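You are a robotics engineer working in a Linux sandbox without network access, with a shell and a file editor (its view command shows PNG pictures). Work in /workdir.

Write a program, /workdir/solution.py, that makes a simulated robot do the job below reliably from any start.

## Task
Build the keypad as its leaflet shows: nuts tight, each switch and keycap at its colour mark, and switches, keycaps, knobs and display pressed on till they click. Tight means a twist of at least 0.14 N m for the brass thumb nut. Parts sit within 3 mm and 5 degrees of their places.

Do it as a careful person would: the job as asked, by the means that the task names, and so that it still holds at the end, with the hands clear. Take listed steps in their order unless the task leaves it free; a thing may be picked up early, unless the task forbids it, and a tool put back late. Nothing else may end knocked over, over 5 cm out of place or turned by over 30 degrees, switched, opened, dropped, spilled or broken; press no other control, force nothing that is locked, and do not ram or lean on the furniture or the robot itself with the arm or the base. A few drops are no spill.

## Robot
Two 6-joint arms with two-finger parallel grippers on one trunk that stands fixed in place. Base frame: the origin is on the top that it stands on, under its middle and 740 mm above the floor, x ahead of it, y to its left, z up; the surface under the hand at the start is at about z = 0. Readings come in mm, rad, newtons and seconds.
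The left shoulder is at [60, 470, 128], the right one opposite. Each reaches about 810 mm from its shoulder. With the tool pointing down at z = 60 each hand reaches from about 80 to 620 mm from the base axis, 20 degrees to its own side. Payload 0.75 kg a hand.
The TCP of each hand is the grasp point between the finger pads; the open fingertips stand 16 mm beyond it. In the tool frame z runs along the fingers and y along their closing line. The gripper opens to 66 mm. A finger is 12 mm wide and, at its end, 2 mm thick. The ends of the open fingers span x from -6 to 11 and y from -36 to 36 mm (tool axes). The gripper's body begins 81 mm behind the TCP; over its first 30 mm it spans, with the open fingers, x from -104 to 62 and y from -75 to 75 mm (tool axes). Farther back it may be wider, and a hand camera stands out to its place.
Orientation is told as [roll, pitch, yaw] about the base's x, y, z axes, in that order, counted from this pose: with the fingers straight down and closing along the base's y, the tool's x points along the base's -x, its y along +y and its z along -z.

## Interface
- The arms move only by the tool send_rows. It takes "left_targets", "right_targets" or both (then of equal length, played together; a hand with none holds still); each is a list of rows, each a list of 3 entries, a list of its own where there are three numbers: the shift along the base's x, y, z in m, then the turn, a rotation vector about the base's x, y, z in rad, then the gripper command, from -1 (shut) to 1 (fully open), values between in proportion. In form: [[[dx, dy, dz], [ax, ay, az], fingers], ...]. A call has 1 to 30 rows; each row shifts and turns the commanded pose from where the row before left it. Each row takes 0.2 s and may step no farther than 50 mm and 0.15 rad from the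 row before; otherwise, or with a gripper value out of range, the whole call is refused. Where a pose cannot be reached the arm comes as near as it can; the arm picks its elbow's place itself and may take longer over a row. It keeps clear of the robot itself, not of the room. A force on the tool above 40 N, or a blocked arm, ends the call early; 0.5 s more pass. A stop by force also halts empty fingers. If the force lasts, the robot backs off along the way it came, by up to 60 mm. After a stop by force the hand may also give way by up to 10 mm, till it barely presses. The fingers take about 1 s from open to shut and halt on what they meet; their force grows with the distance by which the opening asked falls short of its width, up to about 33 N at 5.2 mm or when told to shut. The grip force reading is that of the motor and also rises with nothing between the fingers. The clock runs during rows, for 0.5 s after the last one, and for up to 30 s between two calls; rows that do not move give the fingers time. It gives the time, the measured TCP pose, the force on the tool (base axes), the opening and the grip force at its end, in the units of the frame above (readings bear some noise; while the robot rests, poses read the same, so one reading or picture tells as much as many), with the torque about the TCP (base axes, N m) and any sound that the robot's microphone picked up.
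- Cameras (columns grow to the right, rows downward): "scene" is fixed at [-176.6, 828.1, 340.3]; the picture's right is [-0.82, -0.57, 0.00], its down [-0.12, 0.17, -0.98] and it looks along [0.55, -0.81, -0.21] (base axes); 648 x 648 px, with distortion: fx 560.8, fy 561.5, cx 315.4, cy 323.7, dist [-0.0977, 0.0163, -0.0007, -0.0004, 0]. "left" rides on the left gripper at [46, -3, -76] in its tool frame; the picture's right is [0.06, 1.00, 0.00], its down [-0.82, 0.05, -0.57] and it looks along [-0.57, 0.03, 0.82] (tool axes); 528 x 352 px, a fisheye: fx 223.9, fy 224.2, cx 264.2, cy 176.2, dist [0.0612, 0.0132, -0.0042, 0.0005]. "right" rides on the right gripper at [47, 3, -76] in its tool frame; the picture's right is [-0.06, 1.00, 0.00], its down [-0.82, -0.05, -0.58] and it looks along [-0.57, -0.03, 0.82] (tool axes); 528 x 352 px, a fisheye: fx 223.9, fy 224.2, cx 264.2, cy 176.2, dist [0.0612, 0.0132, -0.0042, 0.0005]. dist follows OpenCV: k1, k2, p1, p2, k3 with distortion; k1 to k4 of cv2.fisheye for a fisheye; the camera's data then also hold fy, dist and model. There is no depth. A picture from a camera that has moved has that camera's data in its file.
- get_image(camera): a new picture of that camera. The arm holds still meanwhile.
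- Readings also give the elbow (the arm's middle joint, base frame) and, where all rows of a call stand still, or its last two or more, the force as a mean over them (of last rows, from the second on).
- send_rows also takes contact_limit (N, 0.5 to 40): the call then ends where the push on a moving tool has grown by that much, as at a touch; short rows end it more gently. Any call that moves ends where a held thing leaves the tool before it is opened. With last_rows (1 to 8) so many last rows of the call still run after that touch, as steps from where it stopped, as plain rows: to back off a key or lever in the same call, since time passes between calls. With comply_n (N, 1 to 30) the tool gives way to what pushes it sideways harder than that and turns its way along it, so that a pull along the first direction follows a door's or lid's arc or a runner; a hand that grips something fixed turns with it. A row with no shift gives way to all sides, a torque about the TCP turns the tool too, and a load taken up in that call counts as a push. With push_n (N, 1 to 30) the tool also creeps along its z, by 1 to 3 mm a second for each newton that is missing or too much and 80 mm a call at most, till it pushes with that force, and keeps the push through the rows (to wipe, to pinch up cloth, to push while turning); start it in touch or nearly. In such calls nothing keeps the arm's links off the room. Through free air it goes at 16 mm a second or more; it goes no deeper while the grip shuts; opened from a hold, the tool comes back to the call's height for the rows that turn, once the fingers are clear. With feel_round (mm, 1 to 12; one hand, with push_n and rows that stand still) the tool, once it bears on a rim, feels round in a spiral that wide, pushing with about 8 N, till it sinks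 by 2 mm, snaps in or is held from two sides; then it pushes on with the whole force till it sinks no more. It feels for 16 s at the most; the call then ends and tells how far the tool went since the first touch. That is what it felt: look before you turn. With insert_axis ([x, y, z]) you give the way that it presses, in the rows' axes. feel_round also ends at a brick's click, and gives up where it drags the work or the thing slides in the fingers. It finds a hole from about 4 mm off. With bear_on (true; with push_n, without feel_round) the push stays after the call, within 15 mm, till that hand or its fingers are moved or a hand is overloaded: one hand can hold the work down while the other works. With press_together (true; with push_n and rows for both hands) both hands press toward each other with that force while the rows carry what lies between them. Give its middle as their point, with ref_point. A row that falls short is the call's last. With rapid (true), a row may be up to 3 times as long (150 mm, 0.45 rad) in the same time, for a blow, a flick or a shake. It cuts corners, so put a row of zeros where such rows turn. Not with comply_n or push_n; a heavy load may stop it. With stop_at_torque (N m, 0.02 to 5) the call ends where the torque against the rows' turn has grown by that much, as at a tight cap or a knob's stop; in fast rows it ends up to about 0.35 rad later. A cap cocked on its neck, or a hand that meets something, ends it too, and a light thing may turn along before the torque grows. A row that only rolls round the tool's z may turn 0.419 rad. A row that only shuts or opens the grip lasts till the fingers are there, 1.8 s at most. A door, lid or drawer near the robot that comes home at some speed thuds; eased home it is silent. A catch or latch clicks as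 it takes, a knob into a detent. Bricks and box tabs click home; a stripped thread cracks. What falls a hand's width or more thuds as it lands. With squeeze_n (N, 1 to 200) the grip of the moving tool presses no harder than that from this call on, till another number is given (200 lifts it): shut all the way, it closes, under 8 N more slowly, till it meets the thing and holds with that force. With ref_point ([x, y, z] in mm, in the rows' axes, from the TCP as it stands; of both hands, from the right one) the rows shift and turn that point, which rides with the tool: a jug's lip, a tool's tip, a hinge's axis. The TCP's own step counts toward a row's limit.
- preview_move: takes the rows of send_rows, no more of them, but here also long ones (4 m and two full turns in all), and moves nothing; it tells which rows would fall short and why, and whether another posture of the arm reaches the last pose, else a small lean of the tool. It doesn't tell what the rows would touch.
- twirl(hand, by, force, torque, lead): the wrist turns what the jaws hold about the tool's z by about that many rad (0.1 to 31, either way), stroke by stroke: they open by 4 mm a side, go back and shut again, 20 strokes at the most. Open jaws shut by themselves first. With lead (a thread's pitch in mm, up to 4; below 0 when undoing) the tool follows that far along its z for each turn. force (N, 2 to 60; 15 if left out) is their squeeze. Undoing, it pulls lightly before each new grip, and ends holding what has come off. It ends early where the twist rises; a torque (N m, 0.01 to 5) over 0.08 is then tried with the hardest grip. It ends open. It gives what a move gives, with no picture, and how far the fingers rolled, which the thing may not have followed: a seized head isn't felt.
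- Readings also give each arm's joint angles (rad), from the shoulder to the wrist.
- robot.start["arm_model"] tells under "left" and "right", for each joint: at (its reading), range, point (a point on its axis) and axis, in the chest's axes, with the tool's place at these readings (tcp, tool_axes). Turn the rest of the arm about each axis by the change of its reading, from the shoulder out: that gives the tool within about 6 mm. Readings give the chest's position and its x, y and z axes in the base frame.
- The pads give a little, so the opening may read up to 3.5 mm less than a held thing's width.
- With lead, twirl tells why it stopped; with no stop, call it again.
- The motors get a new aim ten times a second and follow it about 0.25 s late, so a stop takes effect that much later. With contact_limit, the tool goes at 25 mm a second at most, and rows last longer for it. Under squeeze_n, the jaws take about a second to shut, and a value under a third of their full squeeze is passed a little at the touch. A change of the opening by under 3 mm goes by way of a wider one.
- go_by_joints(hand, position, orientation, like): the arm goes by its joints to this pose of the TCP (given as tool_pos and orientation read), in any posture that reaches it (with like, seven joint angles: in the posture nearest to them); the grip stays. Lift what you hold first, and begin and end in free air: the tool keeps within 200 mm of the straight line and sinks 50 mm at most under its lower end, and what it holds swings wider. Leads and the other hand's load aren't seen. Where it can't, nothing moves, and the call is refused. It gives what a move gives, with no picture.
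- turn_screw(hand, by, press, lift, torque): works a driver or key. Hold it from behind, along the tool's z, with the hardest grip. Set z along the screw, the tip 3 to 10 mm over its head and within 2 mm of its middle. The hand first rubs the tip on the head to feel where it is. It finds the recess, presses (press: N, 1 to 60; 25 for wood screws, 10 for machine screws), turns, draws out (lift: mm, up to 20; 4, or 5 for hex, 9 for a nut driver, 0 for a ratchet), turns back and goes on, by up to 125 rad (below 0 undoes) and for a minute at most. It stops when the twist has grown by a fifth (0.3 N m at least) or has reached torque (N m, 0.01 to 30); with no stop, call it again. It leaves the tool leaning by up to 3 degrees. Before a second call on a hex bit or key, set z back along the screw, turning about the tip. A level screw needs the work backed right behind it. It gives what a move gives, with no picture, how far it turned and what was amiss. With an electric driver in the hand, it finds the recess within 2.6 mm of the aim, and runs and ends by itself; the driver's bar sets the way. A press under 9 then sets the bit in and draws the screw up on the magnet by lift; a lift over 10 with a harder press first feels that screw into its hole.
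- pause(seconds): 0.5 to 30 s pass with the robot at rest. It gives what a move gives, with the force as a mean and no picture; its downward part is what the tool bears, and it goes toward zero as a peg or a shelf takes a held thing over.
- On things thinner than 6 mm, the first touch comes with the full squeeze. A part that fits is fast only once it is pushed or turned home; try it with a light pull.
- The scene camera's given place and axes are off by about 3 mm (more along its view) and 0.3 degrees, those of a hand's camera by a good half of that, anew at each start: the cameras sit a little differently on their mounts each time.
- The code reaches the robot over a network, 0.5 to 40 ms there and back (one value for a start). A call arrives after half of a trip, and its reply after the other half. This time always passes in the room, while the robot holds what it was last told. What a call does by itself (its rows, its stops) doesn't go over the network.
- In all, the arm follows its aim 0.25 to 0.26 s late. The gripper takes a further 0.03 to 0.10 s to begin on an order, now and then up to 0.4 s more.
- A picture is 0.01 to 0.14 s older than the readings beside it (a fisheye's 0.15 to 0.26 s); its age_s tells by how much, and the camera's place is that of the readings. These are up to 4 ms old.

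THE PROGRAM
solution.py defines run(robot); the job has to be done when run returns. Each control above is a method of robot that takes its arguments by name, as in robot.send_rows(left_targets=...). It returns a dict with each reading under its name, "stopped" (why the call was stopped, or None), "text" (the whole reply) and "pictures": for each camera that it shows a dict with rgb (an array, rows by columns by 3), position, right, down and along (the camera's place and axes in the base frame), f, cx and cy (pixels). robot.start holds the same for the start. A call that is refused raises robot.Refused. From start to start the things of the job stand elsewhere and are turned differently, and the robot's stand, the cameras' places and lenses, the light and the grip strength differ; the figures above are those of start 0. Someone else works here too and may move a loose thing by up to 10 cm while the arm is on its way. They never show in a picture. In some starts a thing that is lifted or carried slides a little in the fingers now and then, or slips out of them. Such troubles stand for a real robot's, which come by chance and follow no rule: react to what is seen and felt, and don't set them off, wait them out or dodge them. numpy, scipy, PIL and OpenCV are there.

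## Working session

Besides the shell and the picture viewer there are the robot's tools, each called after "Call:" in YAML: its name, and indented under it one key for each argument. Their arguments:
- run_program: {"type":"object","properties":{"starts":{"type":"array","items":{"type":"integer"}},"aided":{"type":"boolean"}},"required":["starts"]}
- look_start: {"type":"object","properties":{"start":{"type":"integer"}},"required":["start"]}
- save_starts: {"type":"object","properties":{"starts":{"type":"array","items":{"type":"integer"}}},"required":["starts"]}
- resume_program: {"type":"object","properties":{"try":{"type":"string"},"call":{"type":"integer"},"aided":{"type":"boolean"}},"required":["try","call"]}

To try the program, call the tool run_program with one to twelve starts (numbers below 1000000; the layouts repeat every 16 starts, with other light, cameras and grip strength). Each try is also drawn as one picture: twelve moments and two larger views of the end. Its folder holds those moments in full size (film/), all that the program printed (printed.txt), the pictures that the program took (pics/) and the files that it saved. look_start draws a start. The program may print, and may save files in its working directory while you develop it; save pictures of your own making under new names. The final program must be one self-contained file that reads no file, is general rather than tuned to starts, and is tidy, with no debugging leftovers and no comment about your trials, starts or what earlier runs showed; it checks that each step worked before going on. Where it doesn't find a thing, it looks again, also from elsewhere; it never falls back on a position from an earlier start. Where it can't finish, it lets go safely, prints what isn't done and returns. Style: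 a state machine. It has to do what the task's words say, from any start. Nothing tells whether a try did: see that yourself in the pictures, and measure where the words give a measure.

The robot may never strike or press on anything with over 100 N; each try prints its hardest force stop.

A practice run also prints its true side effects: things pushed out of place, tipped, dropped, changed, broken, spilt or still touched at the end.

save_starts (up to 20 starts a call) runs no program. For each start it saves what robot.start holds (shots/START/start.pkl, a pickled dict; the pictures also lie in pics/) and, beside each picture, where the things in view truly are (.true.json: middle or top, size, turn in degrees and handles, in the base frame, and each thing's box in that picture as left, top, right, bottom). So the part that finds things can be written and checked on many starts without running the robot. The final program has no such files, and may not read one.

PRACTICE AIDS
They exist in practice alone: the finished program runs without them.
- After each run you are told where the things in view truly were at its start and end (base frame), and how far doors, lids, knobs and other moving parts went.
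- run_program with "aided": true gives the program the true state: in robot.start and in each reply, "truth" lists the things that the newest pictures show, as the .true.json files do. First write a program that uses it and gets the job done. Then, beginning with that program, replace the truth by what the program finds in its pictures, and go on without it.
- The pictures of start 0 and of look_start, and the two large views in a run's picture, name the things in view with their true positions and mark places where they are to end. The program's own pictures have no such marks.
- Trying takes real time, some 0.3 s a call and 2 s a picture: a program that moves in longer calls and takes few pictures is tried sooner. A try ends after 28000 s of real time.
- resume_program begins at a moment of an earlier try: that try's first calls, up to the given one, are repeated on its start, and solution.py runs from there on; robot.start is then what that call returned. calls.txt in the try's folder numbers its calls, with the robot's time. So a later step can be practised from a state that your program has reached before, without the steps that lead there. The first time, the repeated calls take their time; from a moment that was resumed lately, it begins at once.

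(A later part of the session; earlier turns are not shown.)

```bash
cd /workdir; cat src/d_boards.py src/e_small.py
```

```text
# ---------------------------------------------------------------- the large parts, followed by their outlines

def score_image(view, name):
    """An image that is high on things of this look and low around them."""
    if name not in view.scores:
        red, green, blue = cv2.split(view.rgb)
        brightest = np.maximum(np.maximum(red, green), blue)
        view.scores.update(green=2 * np.maximum(green - np.maximum(red, blue), 0),
                           pink=np.maximum(np.minimum(red - green, 3 * (blue - green) + 30), 0),
                           orange=np.maximum(red - green / 2 - blue / 2, 0), bright=brightest, dark=-brightest)
    return view.scores[name]


def square(length, width, height=0.0, middle=(0, 0)):
    corners = np.array([(-1, -1), (1, -1), (1, 1), (-1, 1)]) * (length / 2, width / 2) + middle
    return np.c_[corners, np.full(4, height)]


def circle(diameter, height, middle=(0, 0)):
    angles = np.arange(18) * np.pi / 9
    return np.c_[diameter / 2 * np.c_[np.cos(angles), np.sin(angles)] + middle, np.full(18, height)]


def block(ring, bottom):
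    """The lowest and the highest corner of the box under a ring."""
    return np.array([np.r_[ring.min(axis=0)[:2], bottom], ring.max(axis=0)])


class Outline:
    """Points on the top edge of a solid or of a hole in it; the look tells the solid from what lies beside it."""

    def __init__(self, look, ring, depth=0.0, hole=False, step=3.0):
        self.look, self.ring, self.depth, self.hole, self.step = look, ring, depth, hole, step
        ring = ring[::-1] if hole else ring
        if len(ring) == 4:
            self.points, self.directions = trace(np.vstack([ring, ring[:1]]), step, margin=1.5)
        else:
            self.points, self.directions = ring, unit(np.roll(ring, -1, axis=0) - np.roll(ring, 1, axis=0))
        self.outward = np.cross(self.directions, (0, 0, 1))

    def shifted(self, by):
        return Outline(self.look, self.ring + by, self.depth, self.hole, self.step)


class Board:
    """A large flat part.

    seat is its origin in the case's frame, blocks hide its outlines, and areas are (look, ring, weight) for the
    search from above."""

    def __init__(self, name, size, seat, outlines, blocks, areas):
        self.name, self.size, self.seat = name, np.array(size, float), np.array(seat, float)
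        self.outlines, self.blocks, self.areas = outlines, blocks, areas
        top = square(*size)
        self.rim = trace(np.vstack([top, top[:1]]), 10.0)[0]


COLOURS = ("red", "brown", "blue", "white", "green", "yellow")
KEY_X = dict(zip(COLOURS, (np.arange(6) - 2.5) * 19.05))
MAT_TOP, RACK_TOP, CASE_FEET = 8.0, 20.0, 2.0
STUD_X, STUD_Y, STUD_TOP = (-76, 76), -15.0, 22.0
ENCODERS = [(-105, 15), (105, 15)]
RIM = square(244, 6, 15.5, (0, 32))
MARKS = {colour: square(14.2, 5.5, 2, (x, -12.2)) for colour, x in KEY_X.items()}
HEADER = square(12, 5, 5.6, (0, 16))
CHIPS = [HEADER, square(10, 10, 2.8, (-57, 18))]
CASE = Board("case", (244, 70, 10), (0, 0, 0),
             [Outline("dark", square(244, 70, 10), 10), Outline("orange", RIM, 5.5)],
             [block(RIM, 10) + [(0.3,), (-0.3,)]],
             [("dark", square(244, 64, 10, (0, -3)), 1), ("orange", RIM, 10)])
CIRCUIT = Board("circuit board", (232, 56, 1.6), (0, STUD_Y + 13, 10),
                [Outline("green", square(232, 56, 1.6), 1.6)]
                + [Outline("green", circle(5.8, 1.6, (x, -13)), 1.6, hole=True) for x in STUD_X],
                [block(square(13, 13, 9, at), 1.6) for at in ENCODERS]
                + [block(square(7, 7, 20, at), 1.6) for at in ENCODERS],
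                [("green", square(232, 56, 1.6), 1)]
                + [("green", ring, -6) for ring in CHIPS + [square(12, 12, 8, at) for at in ENCODERS]])
DAMPER = Board("damper", (172, 28, 3), (0, STUD_Y, 11.6),
               [Outline("pink", square(172, 28, 3), 3), Outline("pink", square(112.6, 16.6, 3), 3, hole=True)]
               + [Outline("pink", circle(5.8, 3, (x, 0)), 3, hole=True) for x in STUD_X], [],
               [("pink", square(172, 28, 3), 1), ("pink", square(112, 16, 3), -1.5)])
PLATE = Board("switch plate", (176, 31, 2), (0, STUD_Y, 14.6),
              [Outline("dark", square(176, 31, 2), 2)]
              + [Outline("bright", ring, step=1.5) for colour, ring in MARKS.items() if colour != "brown"], [],
              [("dark", square(176, 31, 2), 1), ("dark", square(190, 45, 2), -0.4)]
              + [(colour, MARKS[colour], 10) for colour in ("red", "blue", "green", "yellow")])
BOARDS = (CIRCUIT, DAMPER, PLATE)


def stack(boards, blocks=()):
    """The case with these boards on it, as one part."""
    outlines, blocks = list(CASE.outlines), CASE.blocks + list(blocks)
    for board in boards:
        blocks += [entry + board.seat for entry in board.blocks]
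        blocks.append(block(square(*board.size), 0) + board.seat + [(0.3,), (-0.3,)])
        shown = board.outlines[1:] if board is PLATE else board.outlines[:board is CIRCUIT or PLATE not in boards]
        outlines += [outline.shifted(board.seat) for outline in shown]
    areas = [("green", square(232, 56, 11.6, CIRCUIT.seat[:2]), 1), ("orange", RIM, 10),
             ("green", square(*PLATE.size, PLATE.seat[:2]), -1)]
    return Board("keypad", CASE.size, CASE.seat, outlines, blocks, areas if boards else CASE.areas)


def hidden(eye, points, blocks):
    """Which points the blocks hide from the eye."""
    result = np.zeros(len(points), bool)
    toward = eye - points
    toward[np.abs(toward) < 1e-6] = 1e-6
    for low, high in blocks:
        first, second = (low - points) / toward, (high - points) / toward
        enter, leave = np.minimum(first, second).max(axis=1), np.maximum(first, second).min(axis=1)
        result |= (enter < leave) & (leave > 0.01) & (enter < 1)
    return result


def measure_outlines(view, board, frame, reach):
    """Finds the outlines near where they are expected.

    Returns the points in the part's frame, where the picture has them, weighted edge normals, whether they lie on
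    edges that run along or across the part, and how many points of either sort should have shown."""
    eye = apply(inverse(frame), view.camera[:3, 3])
    rows, expected = [], 0
    for outline in board.outlines:
        # Where a side shows, a narrow one blurs into the top edge; of a wide one the lower edge is taken.
        drop = np.outer((np.sum((eye - outline.points) * outline.outward, axis=1) > 0) * outline.depth, (0, 0, 1))
        directions = outline.directions @ frame[:3, :3].T
        pixels, normals = view.edge_normals(apply(frame, outline.points), directions)
        side = np.abs(np.sum((view.project(apply(frame, outline.points - drop)) - pixels) * normals, axis=1))
        wide = (side > 5) | (outline.look == "dark")
        points = outline.points - drop * np.where(wide, 1, 0.5)[:, None]
        pixels, normals = view.edge_normals(apply(frame, points), directions)
        offsets, strength = find_edges(score_image(view, outline.look), pixels, normals, reach)
        found = pixels + normals * offsets[:, None]
        usable = ~hidden(eye, points, board.blocks) & near_camera(view, apply(frame, points), 2.2)
        usable &= view.shows(found - 2.5 * normals) & view.shows(found + 2.5 * normals)
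        sorts = np.abs(outline.directions[:, :2]) > 0.7
        expected += sorts[usable].sum(axis=0)
        usable &= (strength > 10) & (np.abs(offsets) < reach)
        weights = 1 / np.hypot(1, np.where(wide, np.minimum(side, 1.5), side))
        rows.append((points[usable], found[usable], (normals * weights[:, None])[usable], sorts[usable]))
    return [np.vstack(column) for column in zip(*rows)] + [expected]


def follow_outlines(views, board, frame, spreads, reaches=(8, 6, 4, 3, 2, 2)):
    """Fits a part's pose to pictures.

    Returns the pose, and the shares of its lengthwise and of its crosswise edges that the pictures bear out."""
    step = np.zeros(6)
    for reach in reaches:
        measured = [measure_outlines(view, board, nudged(frame, step), reach) for view in views]

        def misses(values):
            trial = nudged(frame, values)
            return np.concatenate([np.sum((view.project(apply(trial, points)) - found) * normals, axis=1)
                                   for view, (points, found, normals, *_) in zip(views, measured)])

        for _ in range(2):
            errors, slopes = jacobian(misses, step, [0.01] * 3 + [1e-4] * 3)
            step = step + robust_step(slopes, errors, reach / 4, step, np.array(spreads) / 3)
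    good = np.vstack([entry[3] for entry in measured])[np.abs(errors) < 0.8].sum(axis=0)
    follow_outlines.last=(good,sum(entry[4] for entry in measured))  #dbg
    return nudged(frame, step), good / (5 + sum(entry[4] for entry in measured))


def look_mask(view, look):
    """1 where a picture has this look, below 0 where it has not."""
    if look == "dark":
        return np.clip((105 + score_image(view, look)) / 20, -1, 1) * ~colour_mask(view.rgb, "green").astype(bool)
    if look in ("green", "pink"):
        return np.clip((score_image(view, look) - 22) / 12, -1, 1)
    return 1.2 * cv2.dilate(colour_mask(view.rgb, look), np.ones((3, 3), np.uint8)).astype(np.float32) - 0.2


def seen_from_above(views, images, grid):
    """The mean of the images where they show the grid's points, and the sum of their weights."""
    total, weights = 0, 0
    for view, image in zip(views, images):
        pixels = view.project(grid)
        weight = view.shows(pixels) & near_camera(view, grid, 1.5)
        weight = weight * (view.camera[2, 3] - grid[..., 2]) / np.linalg.norm(grid - view.camera[:3, 3], axis=-1)
        total, weights = total + (sample(image, pixels).T * weight.T ** 2).T, weights + weight ** 2
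    return (total.T / (weights.T + 1e-3)).T.astype(np.float32), weights


def search_board(views, board, floor, region=BENCH):
    """The score and the pose of the best match for a part that lies on a floor of this height."""
    cell, reach = 2.0, 66
    grid = ground_grid(region[0], region[1], floor + board.areas[0][1][0, 2] + 1, cell)
    evidence = {look: seen_from_above(views, [look_mask(view, look) for view in views], grid)[0]
                for look in {area[0] for area in board.areas}}
    best = []
    for yaw in np.radians(np.arange(0, 360, 4)):
        score = 0
        for look, image in evidence.items():
            kernel = np.zeros((2 * reach + 1, 2 * reach + 1), np.float32)
            for _, ring, weight in (area for area in board.areas if area[0] == look):
                corners = np.round((apply(level((0, 0, 0), yaw), ring)[:, 1::-1] / cell + reach) * 8).astype(np.int32)
                kernel += weight * cv2.fillConvexPoly(np.zeros_like(kernel), corners, 1, shift=3)
            score = score + cv2.filter2D(image, -1, kernel, borderType=cv2.BORDER_CONSTANT)
        at = np.unravel_index(np.argmax(score), score.shape)
        best.append((score[at], level(np.r_[grid[at][:2], floor], yaw)))
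    return max(best, key=lambda entry: entry[0])


# ---------------------------------------------------------------- the small parts, fitted by drawing them

BODY, BLACK = 0, 1
FINE = 3    # drawn points to a pixel's side
# Colour differences count more than differences of brightness.
CONTRAST = np.array([(0.35, 0.35, 0.35), (0.9, -0.9, 0), (0.5, 0.5, -1.0)], np.float32)


# The colour of each paint where the mat is MAT_GREY, and the least and the most light that it gives back.
PAINTS = {"red": ((172, 58, 52), 0.35, 1.5), "brown": ((118, 71, 48), 0.35, 1.4),
          "blue": ((56, 90, 160), 0.35, 1.5), "white": ((188, 182, 172), 0.5, 1.5),
          "green": ((60, 126, 68), 0.35, 1.5), "yellow": ((188, 150, 52), 0.35, 1.5),
          "brass": ((140, 103, 30), 0.25, 2.0), "grey": ((150, 149, 148), 0.3, 1.7),
          "purple": ((100, 62, 160), 0.3, 1.5), "black": ((40, 39, 38), 0.2, 1.3)}


def nearest_shade(colours, paint):
    """The nearest colours that a paint can take in light, shade and gloss."""
    colour, least, most = PAINTS[paint]
    metric = CONTRAST.T @ CONTRAST
    toward, white = metric @ colour / (colour @ metric @ colour), metric.sum(axis=0) / metric.sum()
    gloss = 0
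    for _ in range(4):
        shade = np.clip((colours - gloss) @ toward, least, most)[..., None] * colour
        gloss = np.clip((colours - shade) @ white, 0, 50)[..., None]
    return shade + gloss


def misfit(difference):
    """A robust measure of colour differences."""
    return np.log1p(np.sum((difference @ CONTRAST.T) ** 2, axis=-1) / 15 ** 2)


def shaded(background, rgb):
    """The background, darkened where a shadow explains the picture better."""
    share = np.sum(rgb * background, axis=-1) / (np.sum(background ** 2, axis=-1) + 1)
    return background * np.clip(share, 0.75, 1)[..., None]


class Shape:
    """A stack of solids, each given as (lower ring, upper ring, material, dark inlay on top or None)."""

    def __init__(self, solids, period, rests, mirrors=False):
        self.period, self.rests = period, rests     # the turn after which it looks alike; tilts it can lie at
        self.mirrors = mirrors                      # whether its top may glare
        self.materials, self.faces, corners = [BODY], [], []
        for lower, upper, material, inlay in solids:
            count, group = len(lower), max(1, len(lower) // 6)
            faces = [([lower[i], lower[(i + 1) % count], upper[(i + 1) % count], upper[i]], material, i % group == 0)
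                     for i in range(count)]
            faces += [(lower[::-1], material, True), (upper, material, True)]
            faces += [] if inlay is None else [(inlay, BLACK, True)]
            for ring, face_material, own_colour in faces:
                if own_colour:
                    self.materials.append(face_material)
                span = slice(len(corners), len(corners) + len(ring))
                self.faces.append((span, len(self.materials) - 1, lower[0, 2], upper[0, 2]))
                corners.extend(ring)
        self.corners, self.materials = np.array(corners), np.array(self.materials)
        self.anchors = np.array([self.corners[face[0]][0] for face in self.faces])
        self.normals = np.array([np.cross(*np.diff(self.corners[face[0]][:3], axis=0)) for face in self.faces])
        self.spans = np.array([face[2:] for face in self.faces])
        # Colours to draw it in when only its edges matter.
        self.inks = np.zeros((len(self.materials) - 1, 3))
        for face, normal in zip(self.faces, unit(self.normals)):
            shade = 25 * abs(normal[2]) + 10 * bool(period) * abs(normal[0])
            self.inks[face[1] - 1] = np.array((100, 100, 100) if self.materials[face[1]] == BODY else (20, 20, 20)) + shade
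        self.height = self.corners[:, 2].max()
        self.middle = np.array([0, 0, self.height / 2])
        self.size = np.ptp(self.corners, axis=0)

    def resting(self, at, floor, yaw=0.0, tilt=0.0):
        """Its pose when it lies on the floor with its middle over this point."""
        frame = level((0, 0, 0), yaw) @ pose(turn=(tilt, 0, 0))
        frame[:2, 3] = at[:2] - apply(frame, self.middle)[:2]
        frame[2, 3] = floor - self.lowest(frame)
        return frame

    def lowest(self, frame):
        return apply(frame, self.corners)[:, 2].min()

    def moved(self, frame, step):
        """The pose nudged about the part's middle."""
        return nudged(frame @ pose(self.middle), step) @ pose(-self.middle)


class Patch:
    """The piece of a picture around a small part."""

    def __init__(self, view, at, radius):
        self.view = view
        self.scale = view.focal[0] / np.linalg.norm(at - view.camera[:3, 3])
        half = int(radius * self.scale) + 4
        self.corner, self.size = np.round(view.project(at)) - half, 2 * half + 1
        grid = self.corner + np.stack(np.meshgrid(np.arange(self.size), np.arange(self.size)), axis=-1)
        self.rgb, self.free = sample(view.rgb, grid), view.shows(grid).astype(np.float32)
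        cell = np.arange(self.size * FINE) // FINE
        self.cells = (cell[:, None] * self.size + cell).ravel()

    def _draw(self, shape, frame, inks):
        """A finely drawn picture of the part, each face in its ink."""
        pixels = (self.view.project(apply(frame, shape.corners)) - self.corner + 0.5) * FINE - 0.5
        pixels = np.round(np.clip(pixels, -3000, 3000) * 8).astype(np.int32)
        eye = (self.view.camera[:3, 3] - frame[:3, 3]) @ frame[:3, :3]
        facing = np.flatnonzero(np.sum((eye - shape.anchors) * shape.normals, axis=1) > 0)
        farness = np.abs(np.clip(eye[2], shape.spans[facing, 0], shape.spans[facing, 1]) - eye[2])
        canvas = np.zeros((self.size * FINE, self.size * FINE, len(inks[0])), np.uint8)
        for index in facing[np.argsort(-farness, kind="stable")]:
            span, label = shape.faces[index][:2]
            cv2.fillConvexPoly(canvas, pixels[span], inks[label - 1], shift=3)
        return canvas

    def cover(self, shape, frame):
        """Each pixel's share of the background and of each face."""
        count = len(shape.materials)
        labels = self._draw(shape, frame, [(label,) for label in range(1, count)]).ravel()
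        shares = np.bincount(self.cells * count + labels, minlength=self.size ** 2 * count).astype(np.float32)
        return cv2.GaussianBlur(shares.reshape(self.size, self.size, count) / FINE ** 2, (0, 0), self.view.blur)

    def paint(self, shape, frame, colours, background):
        """The picture that the part would give."""
        drawn = self._draw(shape, frame, np.c_[colours / 1.25, np.full(len(colours), 255)].tolist())
        drawn = cv2.resize(drawn, (self.size, self.size), interpolation=cv2.INTER_AREA).astype(np.float32)
        drawn = cv2.GaussianBlur(drawn, (0, 0), self.view.blur)
        return 1.25 * drawn[..., :3] + (1 - drawn[..., 3:] / 255) * background

    def around(self, cover, margin):
        """The pixels on the part or within margin mm of it."""
        outside = (cover[..., 0] > 0.5).astype(np.uint8)
        return cv2.distanceTransform(outside, cv2.DIST_L2, 3) < margin * self.scale + 2 * self.view.blur + 0.5

    def filled_in(self, hole):
        """The picture with the hole filled in from its surroundings."""
        total = np.dstack([self.rgb, np.ones_like(self.free)]) * (~hole * self.free)[..., None]
        near = cv2.GaussianBlur(total, (0, 0), 1.5)
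        total = near + 0.02 * cv2.blur(near, (11, 11)) + 1e-4 * total.mean(axis=(0, 1))
        return total[..., :3] / (total[..., 3:] + 1e-12)

    def face_colours(self, cover, background, shape, paint):
        """The colour of each face that explains the picture best, kept near what its paint can look like."""
        faces = cover[..., 1:].reshape(self.size ** 2, -1)
        rest = (self.rgb - cover[..., :1] * background).reshape(-1, 3)
        weighted = faces.T * self.free.ravel()
        overlap, seen = weighted @ faces, weighted @ rest
        mean = seen.sum(axis=0) / (overlap.sum() + 1e-6)
        colours = np.linalg.solve(overlap + 0.3 * np.eye(len(overlap)), seen + 0.3 * mean)
        allowed = np.where(shape.materials[1:, None] == BLACK, nearest_shade(colours, "black"),
                           nearest_shade(colours, paint))
        if shape.mirrors and colours[-2:].max() > 1.1 * MAT_GREY:
            allowed[-2:] = colours[-2:]
        return np.clip(allowed + np.clip(colours - allowed, -6, 6), 0, 315)


def fit_shape(patches, part, frame, spreads, margins=(3, 3, 2, 1, 0, 0, 0), prior=None):
    """Fits a small part's pose to pictures, from coarse to fine.

    spreads tells how far the pose may be off the prior; 0 holds a value. A margin tells, for one round,
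    how far the pose may still be off."""
    shape, prior = SHAPES[part[0]], frame if prior is None else prior
    spreads = np.array(spreads, float)
    free = np.flatnonzero(spreads)
    step = step_to(prior @ pose(shape.middle), frame @ pose(shape.middle))
    probes = np.array([1, 1, 1.5, 0.1, 0.1, 0.1]) * 0.7 / patches[0].scale
    for margin in margins:
        slopes, errors = [], []
        for patch in patches:
            cover = patch.cover(shape, shape.moved(prior, step))
            region = patch.around(cover, margin)
            background = patch.filled_in(region)
            colours = patch.face_colours(cover, background, shape, part[1])

            def filtered(image):
                image = image @ CONTRAST.T * patch.free[..., None]
                if margin:
                    image = cv2.GaussianBlur(image, (0, 0), 0.5 * margin * patch.scale)
                else:
                    image = image - 0.8 * cv2.blur(image, (9, 9))
                return image[region].ravel()

            def drawn(offset):
                return patch.paint(shape, shape.moved(prior, step + offset), colours, background)

            errors.append(filtered(drawn(0) - patch.rgb))
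            slopes.append([filtered(drawn(probe / 2) - drawn(-probe / 2)) / probe.sum() for probe in np.diag(probes)[free]])
        change = robust_step(np.hstack(slopes).T, np.concatenate(errors), 40.0 if margin else 15.0, step[free],
                             spreads[free] / 4)
        limit = (3 + 2 * margin) * probes[free]
        step[free] += np.clip(1.3 * change, -limit, limit)
    return shape.moved(prior, step)


# tilts at which a part can lie are in degrees
SHAPES = {
    "switch": Shape([(square(12.2, 12.2, 0), square(13.8, 13.8, 1), BLACK, None),
                     (square(13.8, 13.8, 1), square(13.8, 13.8, 5), BLACK, None),
                     (square(15.6, 15.6, 5), square(13.9, 13.9, 11), BODY, square(7, 7, 11)),
                     (square(3.9, 1.3, 11), square(3.9, 1.3, 15), BODY, None),
                     (square(1.3, 3.9, 11), square(1.3, 3.9, 15), BODY, None)], np.pi / 2, (0, 30, 70, 96, 120, 144)),
    "cap": Shape([(square(18, 18, 0), square(13.9, 13.9, 9.2), BODY, None)], np.pi / 2, (0, 20, 40, 102, 180)),
    "nut": Shape([(circle(11, 0), circle(11, 3.6), BODY, None),
                  (circle(19.6, 3.6), circle(19.6, 13), BODY, circle(5.5, 13))], 0, (0, 25, 110, 180), True),
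    "knob": Shape([(circle(18.8, 0), circle(18.8, 14), BODY, None)], 0, (0, 25, 90)),
    "display": Shape([(square(37.5, 17.6, 0), square(37.5, 17.6, 9), BODY, square(31.9, 11.8, 9))], np.pi,
                     (0, 25, 90, 180), True),
}
```

```bash
cd /workdir; cat src/f_find.py src/n_survey.py src/o_plan.py
```

```text
# ---------------------------------------------------------------- finding the small parts

# Each part is (kind, paint), in the leaflet's order.
PARTS = ([("nut", "brass")] * 2 + [(kind, colour) for kind in ("switch", "cap") for colour in COLOURS]
         + [("display", "purple")] + [("knob", "grey")] * 2)
PAINT_HUES = {"red": 3, "brown": 20, "brass": 40, "yellow": 43, "green": 127, "blue": 220, "purple": 263}
FAINT_EDGE = 2.5
# The feet of the robot's pole and arms, as middle and radius.
FEET = [((0, 0), 65), ((60, -470), 100), ((60, 470), 100)]


def find_mat(views):
    """The corners of the grey mat, as far as it lies on the right arm's side."""
    grid = ground_grid((120, -500), (510, 150), MAT_TOP, 2.0)
    rgb = seen_from_above(views, [view.rgb for view in views], grid)[0]
    grey = (rgb[..., 0] - rgb[..., 2] < 0.15 * rgb.max(axis=2)) & (rgb.max(axis=2) > 90)
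    grey = cv2.morphologyEx(grey.astype(np.uint8), cv2.MORPH_OPEN, np.ones((9, 9), np.uint8))
    _, labels, stats, _ = cv2.connectedComponentsWithStats(grey)
    grey = labels == 1 + np.argmax(stats[1:, cv2.CC_STAT_AREA])
    xs, ys = grid[:, 0, 0], grid[0, :, 1]
    columns, rows = grey.sum(axis=0) > 80, grey.sum(axis=1) > 150
    near, far = xs[grey.argmax(axis=0)], xs[::-1][grey[::-1].argmax(axis=0)]
    slope, *_ = theilslopes(near[columns], ys[columns])
    near, far = (np.median((edge - slope * ys)[columns]) for edge in (near, far))
    end = np.median((ys[grey.argmax(axis=1)] + slope * xs)[rows])
    return apply(level((0, 0, 0), -slope), [(near, end, 0), (far, end, 0), (far, 400, 0), (near, 400, 0)])


def inside(corners, point):
    """How far a point lies inside a polygon; below 0 outside."""
    return cv2.pointPolygonTest(np.array(corners[:, :2], np.float32), (float(point[0]), float(point[1])), True)


def floors_at(view, at):
    """The heights on which a small part may rest here, by the colour of the ground around it."""
    pixels = view.project(np.vstack([at + circle(diameter, 0) for diameter in (38, 48)]))
    colours = sample(view.rgb, pixels)[view.shows(pixels)]
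    grey = np.mean(np.r_[colours[:, 0] - colours[:, 2] < 0.15 * colours.max(axis=1), 0.5])
    return [MAT_TOP] if grey > 0.8 else [0.0] if grey < 0.2 else [MAT_TOP, 0.0]


def strangeness(view):
    """How much each pixel differs from the ground around it."""
    total = cv2.blur(np.dstack([view.rgb, np.ones_like(view.free)]) * view.free[..., None], (41, 41))
    filled = np.where(view.free[..., None] > 0, view.rgb, total[..., :3] / (total[..., 3:] + 1e-6))
    width = int(55 * view.focal[0] / view.camera[2, 3]) | 1
    ground = cv2.medianBlur(np.clip(filled * 0.8, 0, 255).astype(np.uint8), min(width, 151)) / np.float32(0.8)
    return misfit(view.rgb - shaded(ground, view.rgb)).astype(np.float32)


def blobs(views, region):
    """The places where something small and round stands out from the ground, and how clearly."""
    cell, width = 1.5, 8 / 1.5
    grid = ground_grid(region[0], region[1], 12, cell)
    image = cv2.GaussianBlur(seen_from_above(views, [strangeness(view) for view in views], grid)[0], (0, 0), width)
    xx, yy, xy = (cv2.Sobel(image, cv2.CV_32F, *order) / 4 for order in ((2, 0), (0, 2), (1, 1)))
    roundness = (-(xx + yy) / 2 - np.hypot((xx - yy) / 2, xy)) * width ** 2
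    peaks = (roundness == cv2.dilate(roundness, np.ones((21, 21), np.uint8))) & (roundness > 0.1)
    return list(zip(grid[peaks], roundness[peaks]))


def clear_views(views, at, count):
    """The nearest views that show all of a small part here."""
    ring = at + circle(26, 0)
    usable = [view for view in views if near_camera(view, at, 1.3) and view.shows(view.project(ring)).mean() > 0.85]
    return sorted(usable, key=lambda view: np.linalg.norm(view.camera[:3, 3] - at))[:count]


def edge_field(rgb):
    """For each pixel the direction of its edge, as a doubled angle; 1 long where the edge is clear."""
    image = cv2.GaussianBlur(rgb.astype(np.float32) @ CONTRAST.T, (0, 0), 0.6)
    across, down = cv2.Sobel(image, -1, 1, 0) / 8, cv2.Sobel(image, -1, 0, 1) / 8
    field = np.dstack([np.sum(across ** 2 - down ** 2, axis=2), np.sum(2 * across * down, axis=2)])
    return field / (np.sum(across ** 2 + down ** 2, axis=2, keepdims=True) + np.float32(FAINT_EDGE ** 2))


class Matcher:
    """Compares the edges of a drawn part with those of a picture, up to some mm around a point."""

    def __init__(self, view, at, shape, around):
        radius = np.linalg.norm(shape.size) / 2
        self.view, self.at, self.shape = view, at, shape
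        self.small, large = Patch(view, at, radius), Patch(view, at, radius + around)
        self.field = edge_field(large.rgb) * cv2.erode(large.free, np.ones((5, 5), np.uint8))[..., None]
        self.power = np.sum(self.field ** 2, axis=2)

    def match(self, frame):
        """How alike the edges are at best, from 0 to 1, and the pose shifted sideways to that place."""
        drawn = self.small.paint(self.shape, frame, self.shape.inks, np.float32((100, 100, 160)))
        template = edge_field(drawn)
        covered = cv2.dilate((drawn[..., 2] < 130).astype(np.float32), np.ones((3, 3), np.uint8))
        power = cv2.matchTemplate(self.power, covered, cv2.TM_CCORR) + np.sum(template ** 2)
        scores = 2 * cv2.matchTemplate(self.field, template, cv2.TM_CCORR) / power
        _, score, _, pixel = cv2.minMaxLoc(scores)
        pixel = self.view.project(self.at) + pixel - (len(scores) - 1) / 2
        return score, pose(self.view.on_plane(self.view.rays(pixel), self.at[2]) - self.at) @ frame


def paint_of(patches, kind, frame):
    """The paint, among those of this kind of part, that its colour comes nearest to; None if it is like none."""
    shape, totals = SHAPES[kind], np.full((2, 4), 1e-6)
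    for patch in patches:
        cover = patch.cover(shape, frame)[..., 1:]
        glare = (patch.rgb.min(axis=2) > 175) & (kind in ("nut", "knob", "display"))
        for material in (BODY, BLACK):
            weights = cover[..., shape.materials[1:] == material].sum(axis=2) ** 4 * patch.free * (1 - 0.95 * glare)
            totals[material] += np.r_[np.tensordot(weights, patch.rgb), weights.sum()]
    body, black = (totals[:, :3] / totals[:, 3:]).astype(np.float32)
    if body.max() < 45 or kind == "switch" and black.max() > 0.8 * body.max():
        return None
    hue, saturation, _ = cv2.cvtColor(body.reshape(1, 1, 3), cv2.COLOR_RGB2HSV).ravel()
    paints = [paint for other, paint in PARTS if other == kind]
    if saturation < (0.1 if shape.mirrors else 0.24):
        return next((paint for paint in paints if paint not in PAINT_HUES), None)
    apart = {paint: abs(wrap(hue - PAINT_HUES[paint], 360)) for paint in paints if paint in PAINT_HUES}
    return min((paint for paint in apart if apart[paint] < 35), key=apart.get, default=None)


def patches_of(views, kind, frame):
    shape = SHAPES[kind]
    return [Patch(view, apply(frame, shape.middle), np.linalg.norm(shape.size) / 2 + 7) for view in views]


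def likeness(views, kind, frame):
    """How well a part in this pose matches the edges in the pictures."""
    shape = SHAPES[kind]
    return float(np.mean([Matcher(view, apply(frame, shape.middle), shape, 0).match(frame)[0] for view in views]))


def guesses(view, at, kind, floor, tilts, around):
    """For each tilt, how alike the best match is and its pose; the best first."""
    shape, found = SHAPES[kind], []
    for tilt in np.radians(tilts):
        period = 2 * np.pi if tilt % np.pi else shape.period
        frames = [shape.resting(at, floor, yaw, tilt) for yaw in np.arange(0, period - 0.01, np.pi / 12).tolist() or [0]]
        middle = view.on_plane(view.rays(view.project(at)), apply(frames[0], shape.middle)[2])
        matcher = Matcher(view, middle, shape, around)
        found.append(max((matcher.match(pose(np.r_[(middle - at)[:2], 0]) @ frame) for frame in frames), key=first))
    return sorted(found, key=first, reverse=True)


def upright_parts(view, at, around):
    """For each part that may stand here: how alike it is, and its pose."""
    fits, floor = {}, np.mean(floors_at(view, at))
    for kind, shape in SHAPES.items():
        score, frame = guesses(view, at, kind, floor, (0,), around + 6 * (kind == "display"))[0]
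        patches = patches_of([view], kind, frame)
        paint = score > 0.4 and paint_of(patches, kind, frame)
        if paint:
            frame = fit_shape(patches, (kind, paint), frame, (2, 2, 0, 0, 0, 0.15 * bool(shape.period)), (1, 0))
            fits[kind, paint] = max(score, likeness([view], kind, frame)) + 0.1 * (paint in ("grey", "white")), frame
    return fits


def lying_parts(views, at, kind):
    """The same for one kind of part in any way that it can lie or lean, from two pictures."""
    fits, floor = {}, np.mean(floors_at(views[0], at))
    seeds = [seed for view in views for seed in guesses(view, at, kind, floor, SHAPES[kind].rests, 12)[:3]]
    for _, frame in seeds:
        patches = patches_of(views, kind, frame)
        paint = paint_of(patches, kind, frame)
        if paint:
            spreads = (4, 4, 4, 0.25, 0.25, 0.25 * bool(SHAPES[kind].period or tilt_of(frame)))
            frame = fit_shape(patches, (kind, paint), frame, spreads, (2, 2, 1, 1, 0, 0))
            pale = paint in ("grey", "white") and tilt_of(frame) < 1
            paint, fit = paint_of(patches, kind, frame), (likeness(views, kind, frame) + 0.1 * pale, frame)
        if paint:
            fits[kind, paint] = max(fit, fits.get((kind, paint), fit), key=first)
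    return fits


def knob_places(views, region):
    """The places that look like a knob, which hardly stands out from the mat but by its edges."""
    found = []
    for at in ground_grid(region[0], region[1], 15, 30.0).reshape(-1, 3):
        for view in clear_views(views, at, 1):
            score, frame = guesses(view, at, "knob", MAT_TOP, (0,), 18)[0]
            found += [(apply(frame, (0, 0, 4)), score)] if score > 0.45 else []
    return sorted(found, key=lambda entry: -entry[1])


class Sighting:
    """Something small that stands out from the ground, with the parts that it is like."""

    def __init__(self, at, clearness, fits, disturbed=False):
        self.at, self.clearness = at, clearness
        self.disturbed = disturbed      # whether it may have fallen or been knocked
        self.ruled_out, self.views = set(), []
        self.take(fits)

    def take(self, fits):
        """Takes over these fits, each a likeness and a pose by its part, and the place of a convincing one."""
        self.fits = fits
        score, part = self.best()
        if score > 0.75:
            self.at = apply(fits[part][1], SHAPES[part[0]].middle)

    def best(self):
        return max(((score, part) for part, (score, _) in self.fits.items()), default=(0, None))

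    def inspect(self, look, part):
        """Fits the parts to a close picture, and to a second one unless the first shows one standing upright."""
        self.views = [look([])]
        fits = upright_parts(self.views[0], self.at, 14)
        self.take(fits)
        if self.best()[0] < 0.82 or self.disturbed or len(floors_at(self.views[0], self.at)) > 1:
            self.views.append(look(self.views))
            fits = {}
            for kind in {kind for kind, paint in PARTS if paint == part[1]}:
                fits.update(lying_parts(self.views, self.at, kind))
            self.take({**{other: fit for other, fit in self.fits.items() if other[1] != part[1]}, **fits})

    def rating(self, part):
        """How likely this is the part. What is like no part may still be one that lies on its side."""
        own = self.fits.get(part, (0,))[0]
        rival = max([score for other, (score, _) in self.fits.items() if other != part], default=0)
        same_paint = any(paint == part[1] for _, paint in self.fits)
        odd = 0.3 * min(self.clearness, 0.6) + 0.2 * same_paint + 0.2
        return max(own, odd) - 2 * max(rival - max(own, 0.75), 0)


def find_sightings(views, footprint, region):
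    """The small things that lie in a region, outside the footprint of the case."""
    places, sightings = blobs(views, region), []
    for at, _ in knob_places(views, region):
        places += [(at, 0.1)] if all(np.linalg.norm((at - other)[:2]) > 10 for other, _ in places) else []
    for at, clearness in places:
        apart = [np.linalg.norm(at[:2] - middle) - radius - 6 for middle, radius in FEET] + [-inside(footprint, at)]
        if min(apart) > 6 and clear_views(views, at, 1):
            options = [upright_parts(view, at, 8) for view in clear_views(views, at, 2)]
            fits = {part: fit for option in options for part, fit in option.items()
                    if fit[0] >= max(other.get(part, fit)[0] for other in options)}
            sightings.append(Sighting(at, clearness, fits))
    kept = []
    for sighting in sorted(sightings, key=lambda entry: -entry.best()[0]):
        kept += [sighting] if all(np.linalg.norm((sighting.at - other.at)[:2]) > 14 for other in kept) else []
    return kept


# ---------------------------------------------------------------- looking over the bench

# Where each hand looks from, as x, y, z and yaw.
SURVEYS = {
    "left": [(400, 290, 150, 0), (290, 290, 150, 0), (300, 290, 90, 1.57), (380, 250, 90, 0.3), (400, 130, 150, 0),
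             (330, 250, 100, -1.57), (330, 100, 150, -1.57), (280, 20, 130, -1.57), (200, 120, 150, -1.57),
             (250, 280, 100, -2.9), (250, 100, 130, -0.5), (300, 400, 150, 0)],
    "right": [(330, -430, 150, 0), (400, -300, 150, 0), (400, -150, 150, 0), (300, -30, 150, 0.6),
              (330, -60, 130, 1.57), (230, -60, 150, 1.57), (230, -170, 150, 1.57), (230, -300, 150, 1.57),
              (260, -420, 150, 1.57), (250, -330, 100, 2.9), (200, -170, 100, 2.9), (300, -250, 80, 1.57),
              (320, -220, 80, 0), (330, -300, 80, -1.57), (200, -250, 150, -1.57), (260, -480, 150, -1.57)]}
# The height at which each hand sees things of a strong colour, and how unsure that is.
COLOUR_HEIGHTS = {
    "left": {"pink": (22, 1), "orange": (25, 2), "green": (16, 8)},
    "right": {"red": (13, 3), "yellow": (13, 2), "green": (13, 3), "blue": (13, 3), "orange": (25, 2), "purple": (12, 3)}}


def look_from(arm, stops):
    """Takes a picture from each stop."""
    views = []
    for *at, yaw in stops:
        arm.go(hand_down(at, yaw), over=75)
        views.append(arm.look())
    return views


def calibrate(arm):
    """Looks over the arm's side of the bench and fits the calibration to the pictures, which it returns."""
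    arm.take_command()
    views = look_from(arm, SURVEYS[arm.side])
    fit_mount(arm.calibration, views)
    arm.gains = white_balance(views)
    for view in views:
        view.refresh(arm.gains)
    align_views(arm.calibration, views, COLOUR_HEIGHTS[arm.side])
    for view in views:
        view.refresh(arm.gains)
    return views


def park(arm):
    *at, yaw = SURVEYS[arm.side][-1]
    arm.go(hand_down(at, yaw), over=110)


def look_at(arm, at, height, earlier=()):
    """Takes a picture of this point from the easiest pose whose camera is well away from those of earlier views."""
    options = []
    for yaw, lean, back in product(np.arange(12) * np.pi / 6, (0, 0.25, 0.5), (0, 35, 70)):
        tool = grip_pose(at + height * UP, yaw, lean) @ pose((back, 0, 0))
        camera = apply(tool, arm.calibration.mount[:3, 3])
        cost = strain(arm.side, tool) + lean + back / 60 + 0.02 * np.linalg.norm(turn_of(tool @ inverse(arm.aim)))
        options.append((cost + shortfall([np.linalg.norm(camera - view.camera[:3, 3]) / 80 for view in earlier]) * 3, tool))
    for cost, tool in sorted(options, key=first)[:12]:
        if cost < 3 and arm.can_go(tool):
            arm.go(tool)
            return arm.look()
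    raise Trouble(f"the {arm.side} hand cannot look at {at.round()}")


# ---------------------------------------------------------------- choosing grips and places

# For each kind of part: how high above its underside the fingertips take it, the height of its underside in the
# case's frame where it first meets its seat and when it is home, and the hardest push to give it.
Fitting = namedtuple("Fitting", "tips entry home force")
FITTINGS = {"nut": Fitting(2.5, STUD_TOP, 16.6, 0), "switch": Fitting(6.5, 16.6, 11.6, 16),
            "cap": Fitting(3, 26.6, 22.6, 14), "display": Fitting(2, 15.6, 11.6, 18), "knob": Fitting(3, 30, 20, 18)}
NUT_OFF_MIDDLE = 2.5    # a nut is held nearer to the tool's axis than the middle of the fingertips is
# part is the pose of the part, tool that of the tool in the part's frame; direct grips are fit for mounting it.
Grip = namedtuple("Grip", "cost part tool width gap direct")
# end is -1 or 1 along the case, grip the tool's pose in the case's frame, way the poses that the case goes through.
Drag = namedtuple("Drag", "worth side end grip way")


def clearance(points, boxes):
    """How far the points stay from the table and from boxes, each a pose and two corners; below 0 inside."""
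    least = points[:, 2].min()
    for frame, (low, high) in boxes:
        local = (points - frame[:3, 3]) @ frame[:3, :3]
        beyond = np.maximum(low - local, local - high)
        least = min(least, np.min(np.linalg.norm(np.maximum(beyond, 0), axis=1) + np.minimum(beyond.max(axis=1), 0)))
    return least


def finger_ends(gap):
    """Points on the outside of the fingers' ends, in the tool's frame."""
    rings = [(16.2, -1.4, 8.5, 2), (9, -4, 10, 5), (2, -6.5, 11.3, 8), (-10, -11, 13.7, 13.5)]
    return np.array([(x, sign * (gap / 2 + y), z) for z, back, front, thick in rings
                     for x in np.linspace(back, front, 3) for y in (0, thick) for sign in (1, -1)])


def crowding(tool, gap, boxes):
    """The cost of the fingers and the gripper's body coming near to other things."""
    return shortfall([clearance(apply(tool, finger_ends(gap)), boxes) / 2.2, clearance(apply(tool, GRIPPER_BODY), boxes) / 12])


def grips(side, kind, frame, boxes):
    """The ways to take hold of a small part, the best first."""
    shape, options = SHAPES[kind], []
    if not shape.period and tilt_of(frame) > 0.1:
        frame = frame @ level((0, 0, 0), np.arctan2(-frame[2, 0], frame[2, 1]))
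    for quarter in np.arange(0, 3.99, 1 if shape.period else 1 / 3):
        lengthwise = kind == "display" and quarter % 2 == 1
        part = frame @ level((0, 0, 0), (quarter - lengthwise) * np.pi / 2)
        width = shape.size[0 if lengthwise else 1]
        tools = [(grip_pose(shape.middle, lengthwise * np.pi / 2, lean) @ pose((0, 0, depth)), 1 + abs(lean) - depth / 8, False)
                 for lean in np.radians(range(-150, 151, 10)) for depth in (3, 1, -1)]
        if tilt_of(frame) < 0.12 and lengthwise == (kind == "display"):
            tool = grip_pose(FITTINGS[kind].tips * UP, lengthwise * np.pi / 2)
            tools.append((tool @ pose((NUT_OFF_MIDDLE * (kind == "nut"), 0, 0)), 0, True))
        for tool, cost, direct in tools:
            if (part @ tool)[2, 2] < -0.6:
                cost += 2 * strain(side, part @ tool) + 2 * abs((part @ tool)[2, 1])
                options += [Grip(cost + crowding(part @ tool, width + room, boxes) + extra, part, tool, width, width + room, direct)
                            for room, extra in ((15, 0), (7, 0.4)) if cost < 6]
    return sorted(options, key=first)


def setting_down(side, kind, held, at, boxes):
    """The tool pose that sets a held part down on this point as nearly upright as the arm can."""
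    options = []
    for yaw, lean in product(np.arange(12) * np.pi / 6, np.arange(-0.85, 0.66, 0.05)):
        tool = grip_pose(at, yaw, lean)
        lowest = min(SHAPES[kind].lowest(tool @ held), apply(tool, finger_ends(20))[:, 2].min())
        tool = raised(tool, at[2] - lowest)
        cost = 3 * tilt_of(tool @ held) + strain(side, tool) + strain(side, raised(tool, 60))
        options.append((cost + shortfall([clearance(apply(tool, GRIPPER_BODY), boxes) / 15]), tool))
    return min(options, key=first)[1]


def board_grips():
    """The tool poses that hold a board by its long edges, with the nearer hole in the camera's view."""
    return [grip_pose((-32 * np.cos(yaw), 0, -1.5), yaw) for yaw in (0, np.pi)]


def footprint(board, frame):
    return apply(frame, square(*board.size[:2]))


def awkwardness(case, boards_left, mat):
    """How badly the case lies for the arms that have to work on it."""
    ends = apply(case, [(x, y + CIRCUIT.seat[1], 0) for x, y in ENCODERS])
    room = [(575 - reach_of("right", ends).max()) / 35, (ends[:, 0].min() - 150) / 40, (440 - ends[:, 0].max()) / 30,
            (min(inside(mat, corner) for corner in footprint(CASE, case)) + 15) / 20]
    if boards_left:
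        room.append((575 - reach_of("left", apply(case, [(0, 0, 0), (0, STUD_Y, 0)])).max()) / 30)
    return shortfall(room)


def beside_case(case, points):
    """How far points lie outside the case, seen from above."""
    local = (np.reshape(points, (-1, 3)) - case[:3, 3]) @ case[:3, :2]
    return np.linalg.norm(np.maximum(np.abs(local) - CASE.size[:2] / 2, 0), axis=1)


def dragged(case, end, goal):
    """The poses that the case goes through as the stud at one end (-1 or 1) is lifted and led to its goal.

    The feet at the other end trail behind it, like the wheel of a barrow."""
    stud, feet = (end * STUD_X[1], STUD_Y, 0), (-end * 110, 0, 0)
    frames = [level(case[:3, 3], yaw_of(case))]
    start = apply(frames[0], stud)
    stop = np.r_[apply(goal, stud)[:2], start[2]]
    for at in np.linspace(start, stop, 2 + int(np.linalg.norm(stop - start) / 8))[1:]:
        before, after = (complex(*(point - apply(frames[-1], feet))[:2]) for point in (apply(frames[-1], stud), at))
        frames.append(level(at, yaw_of(frames[-1]) + np.angle(after / before)) @ pose(-np.array(stud)))
    return frames


def next_drag(case, goal, mat, side_in_use):
    """The drag that brings the case nearest to its goal, an end that hangs over the mat's edge first; or None."""
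    options = []
    for side, end, yaw in product(SHOULDERS, (-1, 1), (0, np.pi)):
        grip = grip_pose((end * STUD_X[1], STUD_Y, CASE.size[2]), yaw)
        way = list(takewhile(lambda frame: span_of(side, frame @ grip) < 612 and strain(side, eased(side, frame @ grip, 585)) < 1,
                             dragged(case, end, goal)))
        if len(way) > 2:
            overhang = max(25 - inside(mat, apply(case, (end * 110, 0, 0))), 0)
            ease = 4 * (side == side_in_use) + 0.5 * end * np.cos(yaw) - 3 * min(strain(side, case @ grip), 2)
            options.append(Drag(len(way) + overhang + ease, side, end, grip, way))
    return max(options, key=first, default=None)


def in_the_way(way, goal, points):
    """Which small parts, given by their middles, the case would touch on this way or crowd at its goal."""
    return (np.min([beside_case(frame, points) for frame in way], axis=0) < 22) | (beside_case(goal, points) < 32)


def place_for_case(case, boards_left, mat, boards, parts):
    """A pose for the case that the arms reach well and that keeps clear of boards and parts, given as points."""
    options = []
    for x, y, yaw in product(range(250, 371, 10), range(-110, 41, 10), np.radians(range(-60, 61, 10))):
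        goal = level((x, y, case[2, 3]), yaw_of(case) + wrap(yaw - yaw_of(case), np.pi))
        way = np.linalg.norm(step_to(case, goal) * (1, 1, 0, 0, 0, 100))
        near_boards = shortfall(beside_case(goal, boards).min(initial=100) / 15 - 0.5)
        options.append((awkwardness(goal, boards_left, mat) + near_boards + way / 3000, goal))
    options = [(cost + 0.15 * in_the_way(line(case, goal, 20), goal, parts).sum(), goal) for cost, goal in sorted(options, key=first)[:100]]
    return min(options, key=first)[1]
```

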